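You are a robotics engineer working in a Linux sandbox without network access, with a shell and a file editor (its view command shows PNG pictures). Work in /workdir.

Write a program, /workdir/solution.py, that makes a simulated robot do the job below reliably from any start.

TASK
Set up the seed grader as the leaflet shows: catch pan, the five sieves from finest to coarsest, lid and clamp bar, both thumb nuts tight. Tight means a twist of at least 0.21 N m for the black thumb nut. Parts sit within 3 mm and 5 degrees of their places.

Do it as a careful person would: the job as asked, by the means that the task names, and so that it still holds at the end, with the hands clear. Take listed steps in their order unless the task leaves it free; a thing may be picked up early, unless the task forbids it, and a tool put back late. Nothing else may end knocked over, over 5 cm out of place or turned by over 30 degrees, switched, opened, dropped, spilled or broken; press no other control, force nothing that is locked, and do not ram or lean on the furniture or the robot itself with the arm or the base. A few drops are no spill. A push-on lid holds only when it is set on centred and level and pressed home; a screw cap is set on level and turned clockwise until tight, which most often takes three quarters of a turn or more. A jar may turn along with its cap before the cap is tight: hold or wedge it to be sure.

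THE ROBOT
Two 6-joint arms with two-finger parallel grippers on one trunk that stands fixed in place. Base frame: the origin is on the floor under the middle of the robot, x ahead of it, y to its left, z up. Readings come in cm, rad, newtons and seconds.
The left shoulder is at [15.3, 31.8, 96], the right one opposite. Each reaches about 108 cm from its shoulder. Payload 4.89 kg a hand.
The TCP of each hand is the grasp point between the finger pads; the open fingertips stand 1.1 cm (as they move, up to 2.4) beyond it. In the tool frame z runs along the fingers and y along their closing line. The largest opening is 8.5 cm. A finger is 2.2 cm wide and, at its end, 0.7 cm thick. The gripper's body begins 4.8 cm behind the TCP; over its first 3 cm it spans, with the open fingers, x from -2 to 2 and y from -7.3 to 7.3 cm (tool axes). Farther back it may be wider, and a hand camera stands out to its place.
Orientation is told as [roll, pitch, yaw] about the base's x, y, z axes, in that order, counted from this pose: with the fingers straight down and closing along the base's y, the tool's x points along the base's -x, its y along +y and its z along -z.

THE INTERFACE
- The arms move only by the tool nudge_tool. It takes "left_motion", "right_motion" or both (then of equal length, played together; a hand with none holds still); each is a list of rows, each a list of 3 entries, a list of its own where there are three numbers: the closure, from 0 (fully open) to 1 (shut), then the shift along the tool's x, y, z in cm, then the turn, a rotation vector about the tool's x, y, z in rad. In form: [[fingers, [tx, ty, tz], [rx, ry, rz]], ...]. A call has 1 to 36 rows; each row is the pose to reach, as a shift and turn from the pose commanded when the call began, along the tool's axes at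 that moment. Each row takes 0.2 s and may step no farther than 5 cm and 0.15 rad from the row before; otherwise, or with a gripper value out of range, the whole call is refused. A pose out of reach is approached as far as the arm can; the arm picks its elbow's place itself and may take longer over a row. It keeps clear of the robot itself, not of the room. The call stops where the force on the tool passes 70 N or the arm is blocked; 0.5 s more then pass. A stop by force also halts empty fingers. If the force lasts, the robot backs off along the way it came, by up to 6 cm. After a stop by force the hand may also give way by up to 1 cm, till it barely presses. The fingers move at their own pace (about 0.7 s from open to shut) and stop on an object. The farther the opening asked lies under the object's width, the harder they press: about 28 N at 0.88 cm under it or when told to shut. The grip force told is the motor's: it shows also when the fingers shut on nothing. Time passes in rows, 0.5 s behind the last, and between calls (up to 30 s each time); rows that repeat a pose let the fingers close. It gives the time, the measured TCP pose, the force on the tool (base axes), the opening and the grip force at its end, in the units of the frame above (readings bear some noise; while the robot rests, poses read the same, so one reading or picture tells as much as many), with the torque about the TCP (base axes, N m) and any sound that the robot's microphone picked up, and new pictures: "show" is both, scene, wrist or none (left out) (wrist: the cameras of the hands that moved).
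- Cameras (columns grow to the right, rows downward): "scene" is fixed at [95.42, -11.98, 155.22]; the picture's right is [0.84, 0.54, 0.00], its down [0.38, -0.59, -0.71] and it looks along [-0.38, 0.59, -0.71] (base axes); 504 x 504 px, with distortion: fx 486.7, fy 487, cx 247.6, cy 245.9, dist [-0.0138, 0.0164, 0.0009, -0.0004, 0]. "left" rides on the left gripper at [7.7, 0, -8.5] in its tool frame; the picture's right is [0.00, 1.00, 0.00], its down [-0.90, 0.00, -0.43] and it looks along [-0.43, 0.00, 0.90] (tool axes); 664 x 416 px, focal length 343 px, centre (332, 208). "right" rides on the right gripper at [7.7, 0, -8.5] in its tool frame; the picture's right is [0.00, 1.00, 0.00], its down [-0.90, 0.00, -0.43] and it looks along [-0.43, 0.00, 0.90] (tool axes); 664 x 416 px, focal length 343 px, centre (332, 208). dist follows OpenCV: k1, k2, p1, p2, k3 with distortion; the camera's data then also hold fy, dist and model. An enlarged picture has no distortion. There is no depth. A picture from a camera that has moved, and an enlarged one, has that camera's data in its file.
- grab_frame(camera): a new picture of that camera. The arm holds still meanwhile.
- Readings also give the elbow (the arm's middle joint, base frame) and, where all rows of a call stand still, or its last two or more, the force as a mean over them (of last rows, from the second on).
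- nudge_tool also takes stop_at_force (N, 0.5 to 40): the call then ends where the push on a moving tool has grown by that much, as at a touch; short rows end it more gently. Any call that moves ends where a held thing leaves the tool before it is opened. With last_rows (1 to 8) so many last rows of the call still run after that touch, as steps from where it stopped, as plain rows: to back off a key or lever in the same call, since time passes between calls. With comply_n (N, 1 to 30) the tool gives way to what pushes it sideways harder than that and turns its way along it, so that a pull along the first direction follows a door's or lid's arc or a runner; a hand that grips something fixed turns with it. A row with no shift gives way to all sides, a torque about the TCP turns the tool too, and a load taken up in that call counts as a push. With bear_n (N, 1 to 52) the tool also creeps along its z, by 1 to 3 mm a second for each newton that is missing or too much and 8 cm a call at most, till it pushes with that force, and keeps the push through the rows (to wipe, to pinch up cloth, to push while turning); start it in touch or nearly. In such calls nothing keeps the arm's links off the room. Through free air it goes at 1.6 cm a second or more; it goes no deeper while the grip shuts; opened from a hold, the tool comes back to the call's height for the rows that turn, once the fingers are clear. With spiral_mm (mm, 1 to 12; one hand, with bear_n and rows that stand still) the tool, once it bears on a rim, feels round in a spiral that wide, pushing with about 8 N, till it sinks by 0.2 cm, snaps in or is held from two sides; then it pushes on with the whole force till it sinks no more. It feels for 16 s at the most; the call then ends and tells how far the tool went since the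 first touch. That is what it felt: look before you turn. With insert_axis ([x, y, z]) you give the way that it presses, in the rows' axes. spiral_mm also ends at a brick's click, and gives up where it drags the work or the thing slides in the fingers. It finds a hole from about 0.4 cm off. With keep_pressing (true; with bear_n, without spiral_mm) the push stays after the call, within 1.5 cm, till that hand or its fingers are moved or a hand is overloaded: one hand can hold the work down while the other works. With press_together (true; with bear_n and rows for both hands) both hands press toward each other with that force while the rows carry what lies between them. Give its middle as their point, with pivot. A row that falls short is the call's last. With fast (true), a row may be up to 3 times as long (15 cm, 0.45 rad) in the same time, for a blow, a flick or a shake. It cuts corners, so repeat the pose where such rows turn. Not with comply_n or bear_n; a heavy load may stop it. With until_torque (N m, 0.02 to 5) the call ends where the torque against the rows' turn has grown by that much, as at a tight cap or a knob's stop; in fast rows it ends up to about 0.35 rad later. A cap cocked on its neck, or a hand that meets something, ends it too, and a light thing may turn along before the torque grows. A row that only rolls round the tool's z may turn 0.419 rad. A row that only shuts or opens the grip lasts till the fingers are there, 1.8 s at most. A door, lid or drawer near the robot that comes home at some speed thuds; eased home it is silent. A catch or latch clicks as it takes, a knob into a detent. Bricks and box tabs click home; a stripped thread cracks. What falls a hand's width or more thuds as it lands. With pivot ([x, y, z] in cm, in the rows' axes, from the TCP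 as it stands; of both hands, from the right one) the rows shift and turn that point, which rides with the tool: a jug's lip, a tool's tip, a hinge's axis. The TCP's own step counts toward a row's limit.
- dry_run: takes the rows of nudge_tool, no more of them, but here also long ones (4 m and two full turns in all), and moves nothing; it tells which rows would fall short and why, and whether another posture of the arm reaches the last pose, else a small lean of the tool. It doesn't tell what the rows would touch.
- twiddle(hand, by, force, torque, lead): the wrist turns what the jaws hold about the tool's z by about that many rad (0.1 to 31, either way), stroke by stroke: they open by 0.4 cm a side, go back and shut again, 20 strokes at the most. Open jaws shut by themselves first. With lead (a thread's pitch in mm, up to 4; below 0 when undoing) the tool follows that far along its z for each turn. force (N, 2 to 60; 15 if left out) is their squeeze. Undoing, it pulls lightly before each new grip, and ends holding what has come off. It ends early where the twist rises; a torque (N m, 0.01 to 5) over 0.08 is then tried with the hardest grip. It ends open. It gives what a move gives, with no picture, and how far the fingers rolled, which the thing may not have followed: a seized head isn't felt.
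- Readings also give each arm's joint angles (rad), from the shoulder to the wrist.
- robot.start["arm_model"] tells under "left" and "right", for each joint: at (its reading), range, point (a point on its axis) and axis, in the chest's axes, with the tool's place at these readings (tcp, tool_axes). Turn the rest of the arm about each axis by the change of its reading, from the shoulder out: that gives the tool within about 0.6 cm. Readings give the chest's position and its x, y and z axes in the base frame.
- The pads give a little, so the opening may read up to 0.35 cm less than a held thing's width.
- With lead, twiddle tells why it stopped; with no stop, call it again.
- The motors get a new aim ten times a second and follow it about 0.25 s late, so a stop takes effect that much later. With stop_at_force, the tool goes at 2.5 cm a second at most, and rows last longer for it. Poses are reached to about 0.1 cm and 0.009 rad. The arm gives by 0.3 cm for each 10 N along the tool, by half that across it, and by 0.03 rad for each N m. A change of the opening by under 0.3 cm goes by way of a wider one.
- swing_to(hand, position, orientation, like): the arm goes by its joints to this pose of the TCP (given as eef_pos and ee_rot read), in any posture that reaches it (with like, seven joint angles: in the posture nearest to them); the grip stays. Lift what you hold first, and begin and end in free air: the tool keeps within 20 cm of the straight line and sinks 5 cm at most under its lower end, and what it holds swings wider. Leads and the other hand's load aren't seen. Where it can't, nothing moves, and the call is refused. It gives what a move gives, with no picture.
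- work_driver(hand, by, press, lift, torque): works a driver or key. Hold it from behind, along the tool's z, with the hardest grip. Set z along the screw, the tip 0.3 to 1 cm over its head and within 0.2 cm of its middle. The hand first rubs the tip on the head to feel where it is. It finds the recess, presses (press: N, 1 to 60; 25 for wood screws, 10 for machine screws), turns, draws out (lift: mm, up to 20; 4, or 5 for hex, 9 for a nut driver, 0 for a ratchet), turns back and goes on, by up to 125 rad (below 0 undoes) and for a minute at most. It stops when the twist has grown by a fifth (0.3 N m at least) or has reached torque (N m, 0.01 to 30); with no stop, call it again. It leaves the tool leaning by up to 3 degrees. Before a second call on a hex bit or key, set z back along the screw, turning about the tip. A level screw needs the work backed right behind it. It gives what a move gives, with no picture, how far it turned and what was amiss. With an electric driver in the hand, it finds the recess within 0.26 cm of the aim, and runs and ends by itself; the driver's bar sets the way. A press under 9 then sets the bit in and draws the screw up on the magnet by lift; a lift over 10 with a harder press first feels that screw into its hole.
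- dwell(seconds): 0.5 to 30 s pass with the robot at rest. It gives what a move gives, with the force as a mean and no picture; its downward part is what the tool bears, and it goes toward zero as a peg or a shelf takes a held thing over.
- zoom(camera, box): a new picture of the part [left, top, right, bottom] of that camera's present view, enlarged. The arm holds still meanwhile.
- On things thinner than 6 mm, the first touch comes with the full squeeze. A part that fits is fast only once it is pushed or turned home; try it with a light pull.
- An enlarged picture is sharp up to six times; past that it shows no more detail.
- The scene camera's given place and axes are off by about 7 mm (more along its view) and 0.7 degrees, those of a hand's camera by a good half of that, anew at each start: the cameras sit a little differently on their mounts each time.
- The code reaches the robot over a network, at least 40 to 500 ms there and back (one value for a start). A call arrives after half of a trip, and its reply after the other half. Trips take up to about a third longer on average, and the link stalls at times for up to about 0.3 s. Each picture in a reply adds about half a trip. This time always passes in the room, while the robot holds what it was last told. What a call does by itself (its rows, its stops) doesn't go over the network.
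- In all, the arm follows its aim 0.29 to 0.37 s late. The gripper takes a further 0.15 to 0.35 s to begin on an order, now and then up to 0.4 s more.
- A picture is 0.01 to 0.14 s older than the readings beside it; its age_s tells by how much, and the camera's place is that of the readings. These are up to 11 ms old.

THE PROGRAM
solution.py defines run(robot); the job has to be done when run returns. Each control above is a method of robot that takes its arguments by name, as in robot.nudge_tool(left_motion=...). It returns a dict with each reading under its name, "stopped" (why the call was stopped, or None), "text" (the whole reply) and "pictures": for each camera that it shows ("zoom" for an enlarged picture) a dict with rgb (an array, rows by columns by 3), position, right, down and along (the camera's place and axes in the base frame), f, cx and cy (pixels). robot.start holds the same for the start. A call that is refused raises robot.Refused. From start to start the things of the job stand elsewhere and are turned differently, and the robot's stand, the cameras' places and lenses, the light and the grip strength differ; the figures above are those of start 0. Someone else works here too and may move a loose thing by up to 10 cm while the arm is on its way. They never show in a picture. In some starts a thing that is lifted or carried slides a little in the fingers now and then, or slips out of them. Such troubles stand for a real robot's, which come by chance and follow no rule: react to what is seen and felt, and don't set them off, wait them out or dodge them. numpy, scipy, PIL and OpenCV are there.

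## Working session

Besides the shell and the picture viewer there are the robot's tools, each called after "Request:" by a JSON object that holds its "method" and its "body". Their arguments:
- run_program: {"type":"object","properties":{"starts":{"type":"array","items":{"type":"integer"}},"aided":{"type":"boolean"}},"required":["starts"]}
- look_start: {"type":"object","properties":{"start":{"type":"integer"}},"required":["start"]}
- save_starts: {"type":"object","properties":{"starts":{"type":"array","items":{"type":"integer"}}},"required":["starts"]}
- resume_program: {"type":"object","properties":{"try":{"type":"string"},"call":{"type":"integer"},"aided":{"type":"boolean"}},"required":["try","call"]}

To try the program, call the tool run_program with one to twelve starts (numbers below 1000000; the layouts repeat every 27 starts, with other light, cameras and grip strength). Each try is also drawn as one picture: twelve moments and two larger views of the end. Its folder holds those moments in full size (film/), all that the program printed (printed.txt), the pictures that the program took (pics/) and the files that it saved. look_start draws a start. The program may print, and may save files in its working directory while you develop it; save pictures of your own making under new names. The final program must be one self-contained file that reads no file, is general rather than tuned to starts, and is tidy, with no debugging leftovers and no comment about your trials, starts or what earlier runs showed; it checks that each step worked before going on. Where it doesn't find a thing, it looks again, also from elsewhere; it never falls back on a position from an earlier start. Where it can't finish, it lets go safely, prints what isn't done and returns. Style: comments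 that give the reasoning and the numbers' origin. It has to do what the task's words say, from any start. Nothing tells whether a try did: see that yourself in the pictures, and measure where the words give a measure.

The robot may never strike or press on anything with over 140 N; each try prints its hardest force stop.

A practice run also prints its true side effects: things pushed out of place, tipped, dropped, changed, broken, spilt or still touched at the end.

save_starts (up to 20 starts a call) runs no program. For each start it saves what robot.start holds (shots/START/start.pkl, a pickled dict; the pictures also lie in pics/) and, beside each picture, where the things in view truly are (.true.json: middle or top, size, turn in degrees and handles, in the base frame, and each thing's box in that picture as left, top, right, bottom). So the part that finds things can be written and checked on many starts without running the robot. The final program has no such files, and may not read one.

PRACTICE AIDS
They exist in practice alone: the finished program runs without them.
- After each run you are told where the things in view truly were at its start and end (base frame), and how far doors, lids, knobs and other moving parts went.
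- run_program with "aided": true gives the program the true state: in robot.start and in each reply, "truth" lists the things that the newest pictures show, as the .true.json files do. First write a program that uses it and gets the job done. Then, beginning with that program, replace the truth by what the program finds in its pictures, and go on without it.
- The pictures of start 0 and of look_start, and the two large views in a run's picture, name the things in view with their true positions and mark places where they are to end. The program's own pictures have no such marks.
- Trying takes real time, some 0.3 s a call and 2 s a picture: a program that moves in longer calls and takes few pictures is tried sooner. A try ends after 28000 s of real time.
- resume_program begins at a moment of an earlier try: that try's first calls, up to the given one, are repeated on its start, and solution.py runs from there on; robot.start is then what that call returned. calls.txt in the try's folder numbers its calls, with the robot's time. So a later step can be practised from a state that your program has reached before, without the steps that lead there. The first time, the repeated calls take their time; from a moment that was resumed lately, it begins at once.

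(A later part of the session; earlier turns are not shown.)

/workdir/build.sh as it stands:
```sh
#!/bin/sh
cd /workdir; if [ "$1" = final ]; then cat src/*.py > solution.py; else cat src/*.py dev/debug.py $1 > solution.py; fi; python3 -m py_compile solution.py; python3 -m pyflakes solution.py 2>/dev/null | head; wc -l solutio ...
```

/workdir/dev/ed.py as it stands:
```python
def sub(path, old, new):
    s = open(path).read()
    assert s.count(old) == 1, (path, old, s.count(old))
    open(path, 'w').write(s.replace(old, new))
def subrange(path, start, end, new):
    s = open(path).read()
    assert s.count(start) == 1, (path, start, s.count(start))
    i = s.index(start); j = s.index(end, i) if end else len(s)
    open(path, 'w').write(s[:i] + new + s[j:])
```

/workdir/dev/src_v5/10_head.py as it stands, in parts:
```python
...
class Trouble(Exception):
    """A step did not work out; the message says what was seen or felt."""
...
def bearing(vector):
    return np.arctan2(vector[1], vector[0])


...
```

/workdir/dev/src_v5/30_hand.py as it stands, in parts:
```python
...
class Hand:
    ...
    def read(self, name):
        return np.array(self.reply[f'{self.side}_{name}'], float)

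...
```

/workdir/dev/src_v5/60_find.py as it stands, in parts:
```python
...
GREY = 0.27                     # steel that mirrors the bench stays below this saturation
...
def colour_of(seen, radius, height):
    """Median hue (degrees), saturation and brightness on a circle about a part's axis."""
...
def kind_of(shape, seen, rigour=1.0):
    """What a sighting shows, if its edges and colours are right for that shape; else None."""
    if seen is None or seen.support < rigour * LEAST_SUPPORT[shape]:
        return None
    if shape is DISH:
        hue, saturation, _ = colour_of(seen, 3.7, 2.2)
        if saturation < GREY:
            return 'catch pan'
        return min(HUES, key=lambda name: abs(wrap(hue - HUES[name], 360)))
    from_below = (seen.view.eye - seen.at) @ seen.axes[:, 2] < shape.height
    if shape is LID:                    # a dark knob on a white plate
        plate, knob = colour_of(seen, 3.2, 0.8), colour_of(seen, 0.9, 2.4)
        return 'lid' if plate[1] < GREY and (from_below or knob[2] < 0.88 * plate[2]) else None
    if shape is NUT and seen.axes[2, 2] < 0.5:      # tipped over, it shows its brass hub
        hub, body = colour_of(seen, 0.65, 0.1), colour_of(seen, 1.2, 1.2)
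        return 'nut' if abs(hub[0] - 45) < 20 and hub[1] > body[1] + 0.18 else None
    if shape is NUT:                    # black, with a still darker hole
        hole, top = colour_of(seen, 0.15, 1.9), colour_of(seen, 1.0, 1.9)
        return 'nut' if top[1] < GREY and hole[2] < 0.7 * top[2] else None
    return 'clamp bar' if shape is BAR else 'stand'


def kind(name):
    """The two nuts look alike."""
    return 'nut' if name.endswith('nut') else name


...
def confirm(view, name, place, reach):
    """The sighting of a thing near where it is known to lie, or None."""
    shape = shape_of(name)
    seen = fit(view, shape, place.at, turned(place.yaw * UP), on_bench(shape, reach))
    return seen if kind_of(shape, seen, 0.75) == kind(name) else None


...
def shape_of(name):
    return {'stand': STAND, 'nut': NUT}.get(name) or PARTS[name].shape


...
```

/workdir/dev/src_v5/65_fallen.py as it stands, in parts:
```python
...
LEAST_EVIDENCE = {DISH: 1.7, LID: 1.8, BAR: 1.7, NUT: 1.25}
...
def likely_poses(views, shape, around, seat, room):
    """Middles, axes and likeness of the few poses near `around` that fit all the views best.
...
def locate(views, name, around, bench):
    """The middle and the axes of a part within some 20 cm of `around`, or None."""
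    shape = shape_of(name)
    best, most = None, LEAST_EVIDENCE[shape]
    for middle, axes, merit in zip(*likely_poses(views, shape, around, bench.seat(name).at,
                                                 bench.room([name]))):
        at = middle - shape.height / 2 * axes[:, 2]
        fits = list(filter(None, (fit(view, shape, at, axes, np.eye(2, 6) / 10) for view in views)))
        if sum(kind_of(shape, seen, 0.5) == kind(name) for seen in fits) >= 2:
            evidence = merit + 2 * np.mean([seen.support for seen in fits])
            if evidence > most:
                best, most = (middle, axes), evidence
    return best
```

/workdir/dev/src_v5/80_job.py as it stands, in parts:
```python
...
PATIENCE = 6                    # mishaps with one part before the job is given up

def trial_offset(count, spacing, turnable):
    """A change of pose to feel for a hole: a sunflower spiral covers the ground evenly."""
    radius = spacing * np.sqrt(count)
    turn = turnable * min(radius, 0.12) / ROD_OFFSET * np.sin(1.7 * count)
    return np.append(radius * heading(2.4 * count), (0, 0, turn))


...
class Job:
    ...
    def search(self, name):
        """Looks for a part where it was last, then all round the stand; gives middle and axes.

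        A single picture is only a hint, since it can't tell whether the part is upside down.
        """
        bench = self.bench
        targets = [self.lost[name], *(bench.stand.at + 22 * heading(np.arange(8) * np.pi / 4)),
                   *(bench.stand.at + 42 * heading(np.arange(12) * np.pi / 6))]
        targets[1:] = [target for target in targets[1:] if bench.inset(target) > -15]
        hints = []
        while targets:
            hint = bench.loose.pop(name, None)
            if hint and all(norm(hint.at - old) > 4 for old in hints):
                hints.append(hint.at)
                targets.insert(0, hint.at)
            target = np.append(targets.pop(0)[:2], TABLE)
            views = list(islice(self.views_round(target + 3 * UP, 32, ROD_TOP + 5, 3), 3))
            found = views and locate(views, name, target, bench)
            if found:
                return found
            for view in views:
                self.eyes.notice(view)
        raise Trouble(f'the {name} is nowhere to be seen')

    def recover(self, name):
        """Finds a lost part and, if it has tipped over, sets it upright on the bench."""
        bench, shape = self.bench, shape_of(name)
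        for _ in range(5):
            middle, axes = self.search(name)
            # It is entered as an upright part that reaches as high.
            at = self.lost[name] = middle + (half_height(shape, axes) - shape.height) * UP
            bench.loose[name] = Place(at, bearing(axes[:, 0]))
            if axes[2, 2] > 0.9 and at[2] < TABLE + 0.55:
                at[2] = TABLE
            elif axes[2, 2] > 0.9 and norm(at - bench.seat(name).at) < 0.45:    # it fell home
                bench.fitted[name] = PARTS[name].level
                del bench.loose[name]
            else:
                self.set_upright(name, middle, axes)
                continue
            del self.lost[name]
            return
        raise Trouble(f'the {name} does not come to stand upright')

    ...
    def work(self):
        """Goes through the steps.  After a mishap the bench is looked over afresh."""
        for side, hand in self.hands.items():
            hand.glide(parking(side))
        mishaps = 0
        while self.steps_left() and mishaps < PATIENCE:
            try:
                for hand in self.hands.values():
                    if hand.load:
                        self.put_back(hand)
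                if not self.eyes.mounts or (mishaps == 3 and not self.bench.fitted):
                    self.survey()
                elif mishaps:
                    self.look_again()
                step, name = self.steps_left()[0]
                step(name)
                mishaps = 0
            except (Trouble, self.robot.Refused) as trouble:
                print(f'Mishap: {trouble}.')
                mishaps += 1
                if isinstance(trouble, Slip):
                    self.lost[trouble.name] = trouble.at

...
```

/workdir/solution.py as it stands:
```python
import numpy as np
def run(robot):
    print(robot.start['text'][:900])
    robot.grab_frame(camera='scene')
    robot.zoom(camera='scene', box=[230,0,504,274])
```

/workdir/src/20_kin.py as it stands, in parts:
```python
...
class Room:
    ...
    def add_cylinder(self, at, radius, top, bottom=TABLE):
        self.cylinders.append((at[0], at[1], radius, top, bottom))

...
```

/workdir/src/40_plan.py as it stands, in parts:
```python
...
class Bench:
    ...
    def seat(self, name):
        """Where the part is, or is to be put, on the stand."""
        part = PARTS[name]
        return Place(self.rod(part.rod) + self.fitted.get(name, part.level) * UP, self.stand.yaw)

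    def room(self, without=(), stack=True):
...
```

```bash
cd /workdir && cat > /tmp/e.py <<'E'
exec(open('dev/ed.py').read())
F='src/60_find.py'
subrange(F,"    if shape is NUT and seen.axes[2, 2] < 0.5:","    return 'clamp bar' if",'''    if shape is NUT and seen.axes[2, 2] < 0.5:      # tipped over, it shows its hub
        hub, body = colour_of(seen, 0.65, 0.1), colour_of(seen, 1.2, 1.2)
        brass = abs(hub[0] - 45) < 20 and hub[1] > body[1] + 0.18
        glinting = hub[2] > max(0.85, 1.35 * body[2]) and body[1] < GREY
        return 'nut' if brass or glinting else None
    if shape is NUT:                    # evenly black, with a still darker hole
        hole, inner, top = (colour_of(seen, radius, 1.9) for radius in (0.15, 0.68, 1.1))
        return 'nut' if top[1] < GREY and top[2] > max(hole[2] / 0.7, inner[2] / 1.25) else None
''')
F='src/65_fallen.py'
subrange(F,"    shape = shape_of(name)\n    best, most","        at = middle - shape",'''    shape, room = shape_of(name), bench.room([name])
    for other, place in bench.loose.items():
        if kind(other) == kind(name):       # the other nut isn't the one that is sought
            room.add_cylinder(place.at, 1.5 * NUT.radius, ROD_TOP)
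    best, most = None, LEAST_EVIDENCE[shape]
    for middle, axes, merit in zip(*likely_poses(views, shape, around, bench.seat(name).at, room)):
''')
s=open(F).read().rstrip('\n')+'\n\n\n'; open(F,'w').write(s)
F='src/80_job.py'
sub(F,'''                at[2] = TABLE
''','''                bench.loose[name] = Place(np.append(at[:2], TABLE), bearing(axes[:, 0]))
''')
sub(F,"        raise Trouble(f'the {name} is nowhere to be seen')","        raise Missing(f'the {name} is nowhere to be seen')")
sub(F,'''def trial_offset(''','''class Missing(Trouble):
    """A search of the whole bench has failed, which is only worth one repeat."""
    weight = PATIENCE // 2


def trial_offset(''')
sub(F,"                mishaps += 1\n","                mishaps += getattr(trouble, 'weight', 1)\n")
E
python3 /tmp/e.py; sleep 200; paste -d'\n' <(grep -v DRAG /tmp/mock_old.txt) <(grep -v DRAG /tmp/mock_new.txt) | cut -c1-150 | tail -n +11; grep -c DRAG /tmp/mock_*.txt
```

```text
5 cpu 9 t 886 cat23/27s blu21/24s gre19/43s yel9/21s ora9/22s red6/16s lid4/16s cla6/20s fir4/18s sec4/15s
5 cpu 8 t 885 cat23/27s blu21/24s gre21/43s yel9/21s ora9/22s red6/16s lid4/16s cla6/20s fir4/18s sec4/15s
6 cpu 7 t 969 cat25/18s blu14/24s gre17/41s yel15/24s ora6/35s red5/19s lid4/16s cla6/19s fir4/16s sec4/18s
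6 cpu 7 t 969 cat25/18s blu14/24s gre17/41s yel15/24s ora6/35s red5/19s lid4/16s cla6/19s fir4/16s sec4/18s
7 cpu 11 t 1039 cat14/34s blu19/23s gre14/40s yel15/23s ora6/35s red6/15s lid4/16s cla6/19s fir4/14s sec4/18s
7 cpu 8 t 1044 cat14/34s blu19/23s gre14/40s yel15/23s ora6/35s red6/15s lid4/16s cla6/19s fir4/14s sec4/15s
8 cpu 8 t 941 cat22/18s blu15/22s gre14/39s yel14/24s ora7/44s red5/18s lid4/16s cla6/18s fir4/15s sec4/15s
8 cpu 7 t 941 cat22/18s blu15/22s gre14/39s yel14/24s ora7/44s red5/18s lid4/16s cla6/18s fir4/15s sec4/15s
9 cpu 6 t 985 cat15/27s blu14/24s gre17/44s yel15/25s ora8/24s red5/20s lid5/19s cla6/22s fir4/15s sec4/15s
9 cpu 7 t 985 cat15/27s blu14/24s gre17/44s yel15/25s ora8/24s red5/20s lid5/19s cla6/22s fir4/15s sec4/15s
10 cpu 6 t 1030 cat22/27s blu14/23s gre20/40s yel6/22s ora6/38s red6/18s lid4/16s cla6/29s fir4/17s sec4/19s
10 cpu 7 t 1030 cat22/27s blu14/23s gre20/40s yel6/22s ora6/38s red6/18s lid4/16s cla6/29s fir4/17s sec4/19s
11 cpu 6 t 1008 cat21/29s blu14/22s gre17/42s yel9/20s ora3/37s red10/22s lid5/19s cla6/18s fir4/15s sec4/15s
11 cpu 8 t 1048 cat21/47s blu14/22s gre17/42s yel9/20s ora3/37s red10/22s lid5/19s cla6/18s fir4/15s sec4/15s
12 cpu 6 t 852 REACH(-0.24,1.54) cat22/18s blu14/21s gre17/24s yel14/40s ora12/22s red5/21s lid7/20s cla6/18s fir4/19s sec4/15s
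12 cpu 5 t 852 REACH(-0.24,1.54) cat22/18s blu14/21s gre17/24s yel14/40s ora12/22s red5/21s lid7/20s cla6/18s fir4/19s sec4/15s
13 cpu 7 t 1039 cat14/43s blu19/21s gre16/42s yel7/18s ora7/38s red6/17s lid5/19s cla6/19s fir4/16s sec4/15s
13 cpu 7 t 1039 cat14/43s blu19/21s gre16/42s yel7/18s ora7/38s red6/17s lid5/19s cla6/19s fir4/16s sec4/15s
14 cpu 7 t 969 cat22/25s blu14/24s gre18/44s yel14/25s ora6/36s red6/19s lid4/16s cla6/21s fir4/16s sec4/16s
14 cpu 7 t 969 cat22/25s blu14/24s gre18/44s yel14/25s ora6/36s red6/19s lid4/16s cla6/21s fir4/16s sec4/16s
15 cpu 6 t 857 cat17/25s blu15/21s gre17/24s yel15/45s ora7/18s red6/19s lid5/20s cla6/19s fir4/18s sec4/17s
15 cpu 7 t 891 cat23/22s blu15/50s gre17/24s yel15/45s ora7/18s red6/19s lid5/20s cla6/19s fir4/18s sec4/16s
16 cpu 6 t 1023 cat11/40s blu3/20s gre8/36s yel8/20s ora7/16s red5/16s lid7/20s cla6/18s fir4/20s sec4/16s
16 cpu 6 t 1023 cat11/40s blu3/20s gre8/36s yel8/20s ora7/16s red5/16s lid7/20s cla6/18s fir4/20s sec4/16s
17 cpu 6 t 960 cat20/40s blu20/22s gre13/42s yel13/27s ora9/20s red4/16s lid4/20s cla6/18s fir4/21s sec4/18s
17 cpu 7 t 972 cat22/49s blu20/21s gre13/42s yel13/27s ora9/20s red4/16s lid4/20s cla6/18s fir4/21s sec4/18s
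18 cpu 6 t 1030 cat23/28s blu14/24s gre11/39s yel7/21s ora6/35s red5/16s lid4/16s cla6/18s fir4/15s sec4/16s
18 cpu 7 t 1030 cat23/28s blu14/24s gre11/39s yel7/21s ora6/35s red5/16s lid4/16s cla6/18s fir4/15s sec4/16s
19 cpu 7 t 1056 cat14/45s blu14/25s gre14/41s yel7/18s ora7/38s red6/16s lid5/16s cla6/18s fir4/16s sec4/15s
19 cpu 7 t 1056 cat14/45s blu14/25s gre14/41s yel7/18s ora7/38s red6/16s lid5/16s cla6/18s fir4/16s sec4/15s
20 cpu 5 t 1022 cat11/44s blu10/19s gre3/23s yel7/21s ora6/40s red5/17s lid4/16s cla6/20s fir4/20s sec4/16s
20 cpu 6 t 1022 cat11/44s blu10/19s gre3/23s yel7/21s ora6/40s red5/17s lid4/16s cla6/20s fir4/20s sec4/16s
21 cpu 7 t 893 REACH(-0.46,0.76) cat23/25s blu24/49s gre14/23s yel15/40s ora2/25s red10/21s lid7/19s cla6/19s fir4/15s sec4/15s
21 cpu 7 t 928 REACH(-0.46,0.76) cat23/25s blu24/53s gre14/23s yel15/50s ora2/25s red10/21s lid7/19s cla6/19s fir4/16s sec4/15s
22 cpu 6 t 896 cat16/28s blu24/53s gre12/23s yel15/41s ora6/16s red6/17s lid5/19s cla6/24s fir4/16s sec4/19s
22 cpu 6 t 895 cat20/26s blu15/44s gre15/24s yel15/45s ora6/16s red6/17s lid5/19s cla6/24s fir4/16s sec4/19s
23 cpu 6 t 956 cat22/27s blu14/26s gre17/42s yel14/24s ora6/15s red6/20s lid4/19s cla6/19s fir4/15s sec6/18s
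23 cpu 6 t 957 cat22/27s blu14/26s gre17/42s yel14/24s ora6/15s red6/20s lid4/19s cla6/19s fir4/15s sec6/18s
24 cpu 7 t 1041 cat21/48s blu22/22s gre14/44s yel15/22s ora7/36s red6/20s lid4/16s cla6/19s fir4/19s sec4/15s
24 cpu 7 t 1041 cat21/48s blu22/22s gre14/44s yel15/22s ora7/36s red6/20s lid4/16s cla6/19s fir4/19s sec4/15s
25 cpu 7 t 967 cat13/23s blu14/26s gre17/48s yel8/19s ora4/38s red7/19s lid7/17s cla6/23s fir4/15s sec4/19s
25 cpu 6 t 952 cat19/25s blu14/26s gre17/48s yel8/19s ora7/41s red5/22s lid7/17s cla6/23s fir4/15s sec4/19s
26 cpu 7 t 1053 cat21/48s blu10/20s gre16/44s yel16/24s ora21/39s red5/17s lid5/16s cla6/30s fir4/18s sec4/19s
26 cpu 6 t 1053 cat21/48s blu10/20s gre16/44s yel16/24s ora21/39s red5/17s lid5/16s cla6/30s fir4/18s sec4/19s
/tmp/mock_new.txt:2
/tmp/mock_old.txt:2
```

```bash
cd /workdir && ./build.sh
```

```text
2188 solution.py
```

Request:
{"method": "run_program", "body": {"starts": [100,101,102,103,104,105,106,107,108,109,110,111]}}

```text
start 100: the program ran to its end; ended at 1540 s after 543 calls; force stops 0; side effects: none; picture: runs/032_start100/film.png
truly, at the start (base frame, cm): seed grader stand middle [88.7, -5.8, 86.6], turned -83.0 degrees; catch pan middle [69.9, 25.5, 75.6], turned -69.0 degrees; blue sieve middle [94.2, -23.4, 75.6], turned -64.0 degrees; green sieve middle [90.8, 20.8, 75.6], turned 105.0 degrees; yellow sieve middle [84.8, -35.6, 75.6], turned 156.0 degrees; orange sieve middle [92.4, 9.7, 75.6], turned -94.0 degrees; red sieve middle [82.4, -22.9, 75.6], turned -85.0 degrees; white sieve lid middle [78.1, 9.1, 75.2], turned 175.0 degrees; clamp bar middle [72.3, -13.2, 74.6], turned -107.0 degrees; black thumb nut middle [64.5, -24.6, 74.9], turned 99.0 degrees; black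 thumb nut middle [69.4, 11.3, 74.9], turned -180.0 degrees
truly, at the end (base frame, cm): seed grader stand middle [88.6, -5.7, 86.6], turned -83.0 degrees; catch pan middle [88.6, -5.7, 80.0], turned -44.0 degrees; blue sieve middle [88.6, -5.8, 82.6], turned -63.0 degrees; green sieve middle [88.6, -5.8, 85.2], turned 113.0 degrees; yellow sieve middle [88.6, -5.8, 87.8], turned 157.0 degrees; orange sieve middle [88.6, -5.7, 90.4], turned -20.0 degrees; red sieve middle [88.7, -5.8, 93.0], turned -85.0 degrees; white sieve lid middle [88.8, -5.8, 95.2], turned 174.0 degrees; clamp bar middle [88.6, -5.8, 97.2], turned -83.0 degrees; black thumb nut middle [89.4, -11.9, 98.7], turned 75.0 degrees; black thumb nut middle [87.8, 0.4, 98.7], turned 155.0 degrees
The grader is set up and both nuts are tight.
stock 10 [88.71 -5.85] 96.7 cat:l0* cat:r0 blu:r0 gre:l0* gre:r-2 yel:r-4 ora:l-8* ora:r-8 red:r-10 lid:r-12 cla:l45 slid0.23 (7) (19) fir:l20 sec:r-12 stand0.17/1 T97.79/4 T97.79/4 | fitted 10 cpu 115 MB 503

start 101: the program ran to its end; ended at 1524 s after 534 calls; force stops 0; side effects: none; picture: runs/032_start101/film.png
truly, at the start (base frame, cm): seed grader stand middle [92.2, -8.2, 86.6], turned 102.0 degrees; catch pan middle [92.7, 24.2, 75.6], turned 6.0 degrees; blue sieve middle [65.6, -11.0, 75.6], turned 90.0 degrees; green sieve middle [69.8, 21.8, 75.6], turned 140.0 degrees; yellow sieve middle [73.7, -36.6, 75.6], turned 125.0 degrees; orange sieve middle [92.7, 10.3, 75.6], turned -64.0 degrees; red sieve middle [74.4, -23.6, 75.6], turned 20.0 degrees; white sieve lid middle [77.0, 9.3, 75.2], turned 162.0 degrees; clamp bar middle [76.5, -8.5, 74.6], turned 86.0 degrees; black thumb nut middle [86.3, -38.9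, 74.9], turned -17.0 degrees; black thumb nut middle [69.9, 0.1, 74.9], turned -169.0 degrees
truly, at the end (base frame, cm): seed grader stand middle [92.2, -8.1, 86.6], turned 102.0 degrees; green sieve middle [92.2, -8.2, 85.2], turned 142.0 degrees; orange sieve middle [92.2, -8.1, 90.4], turned 28.0 degrees; red sieve middle [92.2, -8.2, 93.0], turned 20.0 degrees; white sieve lid middle [92.2, -8.2, 95.2], turned 161.0 degrees; clamp bar middle [92.2, -8.1, 97.2], turned 102.0 degrees; black thumb nut middle [90.8, -2.1, 98.7], turned -42.0 degrees; black thumb nut middle [93.5, -14.2, 98.7], turned 154.0 degrees
The grader is set up and both nuts are tight.
stock 10 [92.18 -8.15] 101.9 cat:l-2* cat:r-4 blu:r-4 gre:r-6 yel:r-8 ora:l-8* ora:r-10 red:r-14 lid:r20 cla:l50 fir:r25 sec:r20 T97.80/11 T97.79/5 | fitted 10 cpu 83 MB 291

start 102: the program ran to its end; ended at 1101 s after 442 calls; force stops 0; side effects: none; picture: runs/032_start102/film.png
truly, at the start (base frame, cm): seed grader stand middle [70.1, 50.9, 86.6], turned 42.0 degrees; catch pan middle [57.3, 62.6, 75.6], turned 14.0 degrees; blue sieve middle [79.3, 42.0, 75.6], turned -48.0 degrees; green sieve middle [49.6, 77.6, 75.6], turned -26.0 degrees; yellow sieve middle [98.7, 31.1, 75.6], turned -139.0 degrees; orange sieve middle [63.6, 73.1, 75.6], turned 37.0 degrees; red sieve middle [56.3, 40.6, 75.6], turned 29.0 degrees; white sieve lid middle [48.8, 49.4, 75.2], turned 36.0 degrees; clamp bar middle [89.2, 23.4, 74.6], turned 165.0 degrees; black thumb nut middle [88.4, 37.6, 74.9], turned -68.0 degrees; black thumb nut middle [72.0, 36.0, 74.9], turned 109.0 degrees; grey cage middle [34.6, 75.0, 76.1], turned -45.0 degrees
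truly, at the end (base frame, cm): seed grader stand middle [70.1, 50.9, 86.6], turned 42.0 degrees; catch pan middle [70.1, 50.8, 80.0], turned 14.0 degrees; blue sieve middle [70.1, 50.8, 82.6], turned 112.0 degrees; green sieve middle [70.1, 50.8, 85.2], turned -26.0 degrees; yellow sieve middle [70.2, 50.8, 87.8], turned 10.0 degrees; orange sieve middle [70.2, 50.8, 90.4], turned 36.0 degrees; red sieve middle [70.1, 50.9, 93.0], turned 28.0 degrees; white sieve lid middle [70.1, 51.0, 95.2], turned 35.0 degrees; clamp bar middle [70.0, 50.9, 97.2], turned -138.0 degrees; black thumb nut middle [65.5, 46.7, 98.7], turned -95.0 degrees; black thumb nut middle [74.7, 55.0, 98.7], turned 81.0 degrees
The grader is set up and both nuts are tight.
stock 10 [70.09 50.82] 41.8 cat:l2 blu:l50* blu:l0 gre:l0 yel:l25* yel:l0 ora:l0 red:l0 lid:l0 cla:l0 (5) fir:l-14 sec:l30 T97.79/5 T97.79/5 | fitted 10 cpu 59 MB 273

start 103: the program ran to its end; ended at 1118 s after 449 calls; force stops 0; side effects: none; picture: runs/032_start103/film.png
truly, at the start (base frame, cm): seed grader stand middle [78.0, 50.3, 86.6], turned -120.0 degrees; catch pan middle [48.6, 65.9, 75.6], turned -103.0 degrees; blue sieve middle [92.9, 39.7, 75.6], turned -75.0 degrees; green sieve middle [60.8, 83.0, 75.6], turned 165.0 degrees; yellow sieve middle [97.1, 26.0, 75.6], turned -109.0 degrees; orange sieve middle [67.3, 64.0, 75.6], turned -150.0 degrees; red sieve middle [79.9, 30.9, 75.6], turned -53.0 degrees; white sieve lid middle [47.3, 43.7, 75.2], turned -59.0 degrees; clamp bar middle [62.5, 41.8, 74.6], turned -49.0 degrees; black thumb nut middle [82.8, 17.0, 74.9], turned 146.0 degrees; black thumb nut middle [61.8, 33.3, 74.9], turned 64.0 degrees; grey cage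 middle [34.6, 75.0, 76.1], turned -45.0 degrees; grey cage middle [39.2, 79.5, 76.1], turned -45.0 degrees
truly, at the end (base frame, cm): seed grader stand middle [78.0, 50.3, 86.6], turned -120.0 degrees; catch pan middle [78.0, 50.4, 80.0], turned -103.0 degrees; blue sieve middle [78.1, 50.3, 82.6], turned 133.0 degrees; green sieve middle [78.1, 50.4, 85.2], turned 163.0 degrees; yellow sieve middle [78.0, 50.3, 87.8], turned -109.0 degrees; orange sieve middle [78.0, 50.3, 90.4], turned -154.0 degrees; red sieve middle [78.1, 50.3, 93.0], turned -55.0 degrees; white sieve lid middle [78.1, 50.3, 95.2], turned -61.0 degrees; clamp bar middle [78.0, 50.3, 97.2], turned 60.0 degrees; black thumb nut middle [74.9, 44.9, 98.7], turned 120.0 degrees; black thumb nut middle [81.1, 55.7, 98.7], turned 37.0 degrees
The grader is set up and both nuts are tight.
stock 10 [78.   50.42] 60.5 cat:l0 blu:l50* slid0.20 blu:l0 gre:l0 yel:l-16* yel:l0 ora:l0 red:l-10 lid:l0 cla:l0 slid0.20 fir:l0 sec:l0 T97.79/11 T97.79/4 | fitted 10 cpu 60 MB 296

start 104: the program ran to its end; ended at 1337 s after 492 calls; force stops 0; side effects: none; picture: runs/032_start104/film.png
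truly, at the start (base frame, cm): seed grader stand middle [87.0, -7.0, 86.6], turned -90.0 degrees; catch pan middle [77.9, 8.5, 75.6], turned -121.0 degrees; blue sieve middle [95.6, -27.1, 75.6], turned 4.0 degrees; green sieve middle [71.9, 30.0, 75.6], turned -144.0 degrees; yellow sieve middle [73.2, -40.5, 75.6], turned 6.0 degrees; orange sieve middle [64.9, 4.2, 75.6], turned -74.0 degrees; red sieve middle [101.8, -41.1, 75.6], turned 45.0 degrees; white sieve lid middle [91.3, 11.6, 75.2], turned 47.0 degrees; clamp bar middle [75.8, -25.9, 74.6], turned -65.0 degrees; black thumb nut middle [100.6, -5.6, 74.9], turned 123.0 degrees; black thumb nut middle [76.0, -11.7, 74.9], turned -95.0 degrees
truly, at the end (base frame, cm): seed grader stand middle [87.0, -7.0, 86.6], turned -90.0 degrees; catch pan middle [87.0, -7.0, 80.0], turned -121.0 degrees; blue sieve middle [86.9, -7.0, 82.6], turned 5.0 degrees; green sieve middle [87.0, -7.0, 85.2], turned -146.0 degrees; yellow sieve middle [86.9, -7.0, 87.8], turned 6.0 degrees; orange sieve middle [86.9, -7.0, 90.4], turned -75.0 degrees; red sieve middle [86.9, -7.0, 93.0], turned 95.0 degrees; white sieve lid middle [86.9, -7.1, 95.2], turned 48.0 degrees; clamp bar middle [87.0, -6.9, 97.2], turned -90.0 degrees; black thumb nut middle [87.0, -13.2, 98.7], turned 117.0 degrees; black thumb nut middle [87.0, -0.8, 98.7], turned -123.0 degrees
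Mishap: the fingers did not get round the green sieve.
The grader is set up and both nuts are tight.
stock 10 [86.93 -7.07] 90.0 cat:r0 blu:r0 gre:l0* gre:r0 ! <3/None> gre:r0 yel:r-2 ora:r-2 red:r-16 lid:l25 cla:r25 fir:r-16 (17) sec:r45 T97.79/4 T97.79/4 | fitted 10 cpu 94 MB 310

start 105: the program ran to its end; ended at 1721 s after 678 calls; force stops 0; side effects: none; picture: runs/032_start105/film.png
truly, at the start (base frame, cm): seed grader stand middle [87.4, -7.5, 86.6], turned 96.0 degrees; catch pan middle [82.5, 11.3, 75.6], turned -100.0 degrees; blue sieve middle [87.6, -24.4, 75.6], turned 84.0 degrees; green sieve middle [96.9, 20.7, 75.6], turned -177.0 degrees; yellow sieve middle [71.5, -31.8, 75.6], turned 24.0 degrees; orange sieve middle [93.7, 8.9, 75.6], turned -68.0 degrees; red sieve middle [91.5, -38.9, 75.6], turned -151.0 degrees; white sieve lid middle [70.5, 7.9, 75.2], turned -121.0 degrees; clamp bar middle [74.1, -9.0, 74.6], turned 121.0 degrees; black thumb nut middle [64.3, -12.0, 74.9], turned 60.0 degrees; black thumb nut middle [77.2, -22.5, 74.9], turned -38.0 degrees
truly, at the end (base frame, cm): seed grader stand middle [87.4, -7.4, 86.6], turned 97.0 degrees; catch pan middle [87.3, -7.5, 80.0], turned -97.0 degrees; blue sieve middle [87.4, -7.4, 82.6], turned 82.0 degrees; green sieve middle [87.4, -7.4, 85.2], turned 178.0 degrees; yellow sieve middle [87.5, -7.5, 87.8], turned 21.0 degrees; orange sieve middle [87.5, -7.5, 90.4], turned -26.0 degrees; red sieve middle [87.4, -7.4, 93.0], turned -154.0 degrees; white sieve lid middle [87.5, -7.4, 95.2], turned -123.0 degrees; clamp bar middle [87.4, -7.4, 97.2], turned 97.0 degrees; black thumb nut middle [88.1, -13.6, 98.7], turned -84.0 degrees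; black thumb nut middle [86.7, -1.3, 98.7], turned -69.0 degrees
Mishap: the red sieve slipped out of the fingers.
Mishap: the red sieve slipped out of the fingers.
Mishap: the fingers did not get round the second nut.
Mishap: the second nut slipped out of the fingers.
Mishap: the second nut is not in sight.
The grader is set up and both nuts are tight.
stock 10 [87.45 -7.41] 96.4 cat:l0* cat:r0 slid0.54 blu:r0 gre:l-10* gre:r0 yel:r-2 ora:l-12* ora:r-6 red:r-6 ! <3/None> red:r-6 ! <0/None> red:r-6 lid:r-8 cla:r35 (10) fir:r-14 (8) sec:r-8 ! <5/None> sec:r-8 ! <176/None> slid0.38 <3/None> sec:r-8 ! <4/None> sec:r-8 T97.79/5 T97.80/9 | fitted 10 cpu 169 MB 374

start 106: the program ran to its end; ended at 1266 s after 503 calls; force stops 0; side effects: none; picture: runs/032_start106/film.png
truly, at the start (base frame, cm): seed grader stand middle [88.3, -16.7, 86.6], turned -164.0 degrees; catch pan middle [66.4, -17.5, 75.6], turned -163.0 degrees; blue sieve middle [93.6, -35.8, 75.6], turned 80.0 degrees; green sieve middle [103.0, 18.9, 75.6], turned 35.0 degrees; yellow sieve middle [85.7, -52.8, 75.6], turned -32.0 degrees; orange sieve middle [84.4, -0.5, 75.6], turned -65.0 degrees; red sieve middle [71.1, -28.7, 75.6], turned -80.0 degrees; white sieve lid middle [68.5, 2.6, 75.2], turned 66.0 degrees; clamp bar middle [75.2, -14.1, 74.6], turned -94.0 degrees; black thumb nut middle [64.6, -45.5, 74.9], turned -62.0 degrees; black thumb nut middle [62.5, -34.3, 74.9], turned -130.0 degrees; grey cage middle [77.5, 28.5, 76.1], turned -90.0 degrees
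truly, at the end (base frame, cm): seed grader stand middle [88.3, -16.7, 86.6], turned -165.0 degrees; catch pan middle [88.2, -16.7, 80.0], turned -163.0 degrees; blue sieve middle [88.3, -16.7, 82.6], turned 82.0 degrees; green sieve middle [88.4, -16.7, 85.2], turned 11.0 degrees; yellow sieve middle [88.4, -16.7, 87.8], turned -30.0 degrees; orange sieve middle [88.4, -16.7, 90.4], turned -63.0 degrees; red sieve middle [88.3, -16.7, 93.0], turned -79.0 degrees; white sieve lid middle [88.2, -16.8, 95.2], turned 67.0 degrees; clamp bar middle [88.3, -16.7, 97.2], turned 15.0 degrees; black thumb nut middle [82.3, -18.3, 98.7], turned -89.0 degrees; black thumb nut middle [94.3, -15.0, 98.7], turned -157.0 degrees
The grader is set up and both nuts are tight.
stock 10 [ 88.21 -16.68] 15.5 cat:r2 blu:r0 gre:l30* gre:r0 yel:r0 ora:r20* ora:r0 red:r0 lid:r-2 cla:r-14 slid0.12 (14) fir:r20 sec:r0 T97.79/5 T97.79/4 | fitted 10 cpu 88 MB 304

start 107: the program ran to its end; ended at 1606 s after 593 calls; force stops 0; side effects: none; picture: runs/032_start107/film.png
truly, at the start (base frame, cm): seed grader stand middle [87.8, -6.8, 86.6], turned -71.0 degrees; catch pan middle [75.9, 27.2, 75.6], turned -126.0 degrees; blue sieve middle [90.8, -26.1, 75.6], turned -75.0 degrees; green sieve middle [100.7, 24.2, 75.6], turned -140.0 degrees; yellow sieve middle [89.1, -45.7, 75.6], turned -168.0 degrees; orange sieve middle [86.4, 11.1, 75.6], turned -124.0 degrees; red sieve middle [77.9, -24.6, 75.6], turned 2.0 degrees; white sieve lid middle [69.5, 10.2, 75.2], turned 109.0 degrees; clamp bar middle [70.5, -10.0, 74.6], turned -130.0 degrees; black thumb nut middle [69.6, -31.6, 74.9], turned 111.0 degrees; black thumb nut middle [73.8, -39.9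, 74.9], turned -174.0 degrees
truly, at the end (base frame, cm): seed grader stand middle [87.7, -6.8, 86.6], turned -72.0 degrees; catch pan middle [87.8, -6.8, 80.0], turned -120.0 degrees; blue sieve middle [87.8, -6.7, 82.6], turned -77.0 degrees; green sieve middle [87.7, -6.8, 85.2], turned -145.0 degrees; yellow sieve middle [87.8, -6.8, 87.8], turned -169.0 degrees; orange sieve middle [87.8, -6.8, 90.4], turned -85.0 degrees; red sieve middle [87.8, -6.8, 93.0], turned 3.0 degrees; white sieve lid middle [87.8, -6.8, 95.2], turned 102.0 degrees; clamp bar middle [87.7, -6.7, 97.2], turned 109.0 degrees; black thumb nut middle [85.8, -0.9, 98.7], turned 91.0 degrees; black thumb nut middle [89.7, -12.7, 98.7], turned 178.0 degrees
The grader is set up and both nuts are tight.
stock 10 [87.83 -6.76] 108.6 cat:l0* cat:r0 (8) blu:r0 gre:l20* gre:r0 yel:r-2 ora:l0* ora:r-8 red:r-8 lid:r-10 slid0.52 cla:l35 (24) fir:r-14 (8) sec:r-12 slid0.22 (41) T97.80/5 T97.79/5 | fitted 10 cpu 100 MB 377

start 108: the program ran to its end; ended at 1090 s after 415 calls; force stops 0; side effects: none; picture: runs/032_start108/film.png
truly, at the start (base frame, cm): seed grader stand middle [65.4, 62.9, 86.6], turned -145.0 degrees; catch pan middle [56.3, 75.7, 75.6], turned -14.0 degrees; blue sieve middle [77.0, 53.6, 75.6], turned 32.0 degrees; green sieve middle [38.5, 72.6, 75.6], turned -146.0 degrees; yellow sieve middle [92.1, 42.4, 75.6], turned -59.0 degrees; orange sieve middle [47.4, 49.7, 75.6], turned 135.0 degrees; red sieve middle [66.6, 40.8, 75.6], turned 147.0 degrees; white sieve lid middle [54.0, 93.7, 75.2], turned 83.0 degrees; clamp bar middle [52.3, 56.7, 74.6], turned -52.0 degrees; black thumb nut middle [71.7, 32.1, 74.9], turned -8.0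 degrees; black thumb nut middle [54.9, 31.5, 74.9], turned -14.0 degrees; grey cage middle [33.2, 94.8, 76.1], turned -45.0 degrees; grey cage middle [28.6, 90.2, 76.1], turned -45.0 degrees; grey cage middle [24.0, 85.6, 76.1], turned -45.0 degrees; orange nozzle middle [15.8, 91.0, 76.8], turned -45.0 degrees; orange nozzle middle [12.7, 94.0, 76.8], turned -45.0 degrees
truly, at the end (base frame, cm): seed grader stand middle [65.4, 62.9, 86.6], turned -145.0 degrees; catch pan middle [65.4, 62.9, 80.0], turned -15.0 degrees; blue sieve middle [65.4, 62.9, 82.6], turned 134.0 degrees; green sieve middle [65.4, 62.9, 85.2], turned -144.0 degrees; yellow sieve middle [65.4, 62.9, 87.8], turned -58.0 degrees; orange sieve middle [65.4, 62.9, 90.4], turned 136.0 degrees; red sieve middle [65.4, 62.9, 93.0], turned 146.0 degrees; white sieve lid middle [65.4, 62.9, 95.2], turned 82.0 degrees; clamp bar middle [65.4, 62.9, 97.2], turned -145.0 degrees; black thumb nut middle [70.5, 66.5, 98.7], turned -39.0 degrees; black thumb nut middle [60.3, 59.3, 98.7], turned -48.0 degrees
The grader is set up and both nuts are tight.
stock 10 [65.45 62.88] 35.2 cat:l4 cat:l4 blu:l30* blu:l0 gre:l0 yel:l0 ora:l0 red:l0 lid:l0 cla:l40 fir:l0 sec:l0 T97.79/9 T97.80/13 | fitted 10 cpu 61 MB 301

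start 109: the program ran to its end; ended at 1657 s after 602 calls; force stops 0; side effects: none; picture: runs/032_start109/film.png
truly, at the start (base frame, cm): seed grader stand middle [88.2, -5.0, 86.6], turned -78.0 degrees; catch pan middle [95.6, 16.3, 75.6], turned 164.0 degrees; blue sieve middle [87.5, -22.7, 75.6], turned -79.0 degrees; green sieve middle [84.5, 15.3, 75.6], turned 172.0 degrees; yellow sieve middle [70.6, -38.5, 75.6], turned 176.0 degrees; orange sieve middle [66.9, -5.2, 75.6], turned -159.0 degrees; red sieve middle [68.3, -27.1, 75.6], turned 12.0 degrees; white sieve lid middle [66.9, 9.2, 75.2], turned -14.0 degrees; clamp bar middle [76.2, 0.2, 74.6], turned -82.0 degrees; black thumb nut middle [95.8, -29.3, 74.9], turned -53.0 degrees; black thumb nut middle [67.5, -18.3, 74.9], turned 42.0 degrees; grey cage middle [77.5, 38.5, 76.1], turned -90.0 degrees
truly, at the end (base frame, cm): seed grader stand middle [88.4, -4.9, 86.6], turned -78.0 degrees; catch pan middle [88.3, -4.9, 80.0], turned -3.0 degrees; blue sieve middle [88.4, -5.0, 82.6], turned -77.0 degrees; green sieve middle [88.3, -4.9, 85.2], turned -172.0 degrees; yellow sieve middle [88.3, -5.0, 87.8], turned 176.0 degrees; orange sieve middle [88.3, -4.9, 90.4], turned -156.0 degrees; red sieve middle [88.4, -4.9, 93.0], turned 10.0 degrees; white sieve lid middle [88.5, -4.9, 95.2], turned -12.0 degrees; clamp bar middle [88.3, -4.9, 97.2], turned -79.0 degrees; black thumb nut middle [87.1, 1.1, 98.7], turned -85.0 degrees; black thumb nut middle [89.6, -11.0, 98.7], turned 11.0 degrees
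Mishap: the catch pan slipped out of the fingers.
Mishap: the fingers did not get round the lid.
The grader is set up and both nuts are tight.
stock 10 [88.26 -5.02] 101.7 cat:l-10* cat:r0 ! <10/None> <2/None> cat:r0 blu:r0 gre:l0* gre:r-2 yel:r-4 ora:r-8 red:r-10 slid0.58 (4) lid:r-12 ! <2/None> lid:r-12 cla:l30 (7) fir:r20 sec:r-12 T97.79/6 T97.79/7 | fitted 10 cpu 128 MB 297

start 110: the program ran to its end; ended at 1004 s after 419 calls; force stops 0; side effects: none; picture: runs/032_start110/film.png
truly, at the start (base frame, cm): seed grader stand middle [62.1, 50.3, 86.6], turned 149.0 degrees; catch pan middle [48.6, 67.8, 75.6], turned -65.0 degrees; blue sieve middle [68.2, 63.4, 75.6], turned 129.0 degrees; green sieve middle [44.9, 81.7, 75.6], turned 22.0 degrees; yellow sieve middle [82.2, 32.7, 75.6], turned 51.0 degrees; orange sieve middle [61.8, 71.6, 75.6], turned -54.0 degrees; red sieve middle [88.8, 44.6, 75.6], turned -92.0 degrees; white sieve lid middle [38.9, 60.2, 75.2], turned 94.0 degrees; clamp bar middle [50.0, 44.5, 74.6], turned -57.0 degrees; black thumb nut middle [77.6, 41.8, 74.9], turned -151.0 degrees; black thumb nut middle [71.7, 27.9, 74.9], turned -104.0 degrees
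truly, at the end (base frame, cm): seed grader stand middle [62.1, 50.3, 86.6], turned 149.0 degrees; catch pan middle [62.2, 50.3, 80.0], turned -69.0 degrees; blue sieve middle [62.1, 50.3, 82.6], turned 65.0 degrees; green sieve middle [62.2, 50.3, 85.2], turned 24.0 degrees; yellow sieve middle [62.1, 50.3, 87.8], turned 150.0 degrees; orange sieve middle [62.1, 50.4, 90.4], turned -53.0 degrees; red sieve middle [62.1, 50.4, 93.0], turned -91.0 degrees; white sieve lid middle [62.1, 50.4, 95.2], turned 95.0 degrees; clamp bar middle [62.1, 50.3, 97.2], turned -31.0 degrees; black thumb nut middle [67.4, 47.2, 98.7], turned -178.0 degrees; black thumb nut middle [56.8, 53.5, 98.7], turned -136.0 degrees
The grader is set up and both nuts are tight.
stock 10 [62.2  50.31] 149.4 cat:l0 blu:l10* blu:l0 gre:l0 yel:l20* yel:l0 ora:l0 red:l0 lid:l0 cla:l40 fir:l8 sec:l20 T97.80/11 T97.79/4 | fitted 10 cpu 58 MB 280

start 111: the program ran to its end; ended at 1385 s after 495 calls; force stops 0; side effects: none; picture: runs/032_start111/film.png
truly, at the start (base frame, cm): seed grader stand middle [84.9, -8.6, 86.6], turned -100.0 degrees; catch pan middle [76.4, 19.3, 75.6], turned 128.0 degrees; blue sieve middle [88.7, -27.7, 75.6], turned -85.0 degrees; green sieve middle [90.7, 25.7, 75.6], turned 10.0 degrees; yellow sieve middle [96.4, -39.8, 75.6], turned -173.0 degrees; orange sieve middle [92.7, 9.1, 75.6], turned 93.0 degrees; red sieve middle [80.0, -42.5, 75.6], turned -36.0 degrees; white sieve lid middle [69.9, 4.9, 75.2], turned -119.0 degrees; clamp bar middle [67.4, -11.9, 74.6], turned 68.0 degrees; black thumb nut middle [82.3, 9.5, 74.9], turned 115.0 degrees; black thumb nut middle [78.8, -31.4, 74.9], turned 84.0 degrees
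truly, at the end (base frame, cm): seed grader stand middle [84.9, -8.6, 86.6], turned -100.0 degrees; catch pan middle [84.9, -8.6, 80.0], turned 130.0 degrees; blue sieve middle [84.9, -8.6, 82.6], turned -89.0 degrees; green sieve middle [84.9, -8.7, 85.2], turned 14.0 degrees; yellow sieve middle [85.0, -8.7, 87.8], turned -141.0 degrees; orange sieve middle [85.0, -8.7, 90.4], turned 111.0 degrees; red sieve middle [85.0, -8.7, 93.0], turned -37.0 degrees; white sieve lid middle [85.0, -8.7, 95.2], turned -120.0 degrees; clamp bar middle [84.9, -8.6, 97.2], turned 80.0 degrees; black thumb nut middle [86.0, -2.5, 98.7], turned 88.0 degrees; black thumb nut middle [83.8, -14.7, 98.7], turned 58.0 degrees
The grader is set up and both nuts are tight.
stock 10 [84.88 -8.69] 79.8 cat:l-2* cat:r0 blu:r0 gre:l0* gre:r0 yel:r-2 ora:l-8* ora:r0 red:r0 lid:r-2 cla:r-8 slid0.04 (9) (5) fir:l-16 sec:r0 T97.79/4 T97.80/13 | fitted 10 cpu 91 MB 310
```

```bash
cd /workdir; grep -h TWISTS runs/032_*/dbg.txt | cut -d' ' -f3- | tr -s ' '; grep -c "leant\|out of reach\|thud\|crack" runs/032_*/dbg.txt | grep -v ":0"; grep -n TROUBLE runs/032_*/dbg.txt
```

```text
[0.3 0.39 0.31 0.35]
[0.15 0.28 0.35 0.36]
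[0.2 0.14 0.22 0.27 0.33 0.04 0.2 0.28 0.2 0.31 0.33]
[0.17 0.23 0.28 0.32 0.6 ]
[0.08 0.23 0.34 0.35 0.37]
[0.11 0.23 0.25 0.31 0.44]
[0.18 0.1 0.13 0.09 0.04 0.05 0.19 0.22 0.3 0.31 0.43]
[0.33 0.47 0.28 0.2 ]
[0.28 0.25 0.38 0.5 ]
[0.23 0.26 0.4 0.38]
[0.18 0.25 0.24 0.39 0.37]
[0.12 0.24 0.14 0.14 0.02 0.2 0.31 0.3 0.28]
[0.14 0.11 0.36 0.26 0.43]
[0.35 0.4 0.46 0.46]
[0.26 0.24 0.32 0.19 0.37]
[0.14 0.21 0.28 0.21 0.55]
[0.23 0.15 0.28 0.29 0.21 0.21 0.27 0.34 0.4 ]
[ 0.16 0.27 0.26 0.12 0.27 0.28 0.21 0.17 -0.18 0.29 0.22 0.54 0.54]
[0.2 0.25 0.33 0.23 0.22 0.35]
[0.17 0.17 0.1 0.34 0.37 0.25 0.42]
[0. 0.13 0.29 0.06 0.23 0.17 0.24 0.34 0.2 0.24 0.45]
[0.22 0.33 0.23 0.44]
[0.21 0.28 0.25 0.42]
[0.13 0.21 0.12 0.22 0.14 0.09 0.06 0.09 0.09 0.33 0.29 0.22 0.33]
runs/032_start105/dbg.txt:1
runs/032_start109/dbg.txt:1
runs/032_start104/dbg.txt:98:104 TROUBLE the fingers did not get round the green sieve
runs/032_start105/dbg.txt:213:212 TROUBLE the red sieve slipped out of the fingers
runs/032_start105/dbg.txt:238:237 TROUBLE the red sieve slipped out of the fingers
runs/032_start105/dbg.txt:373:364 TROUBLE the fingers did not get round the second nut
runs/032_start105/dbg.txt:396:389 TROUBLE the second nut slipped out of the fingers
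runs/032_start105/dbg.txt:436:431 TROUBLE the second nut is not in sight
runs/032_start109/dbg.txt:55:66 TROUBLE the catch pan slipped out of the fingers
runs/032_start109/dbg.txt:275:274 TROUBLE the fingers did not get round the lid
```

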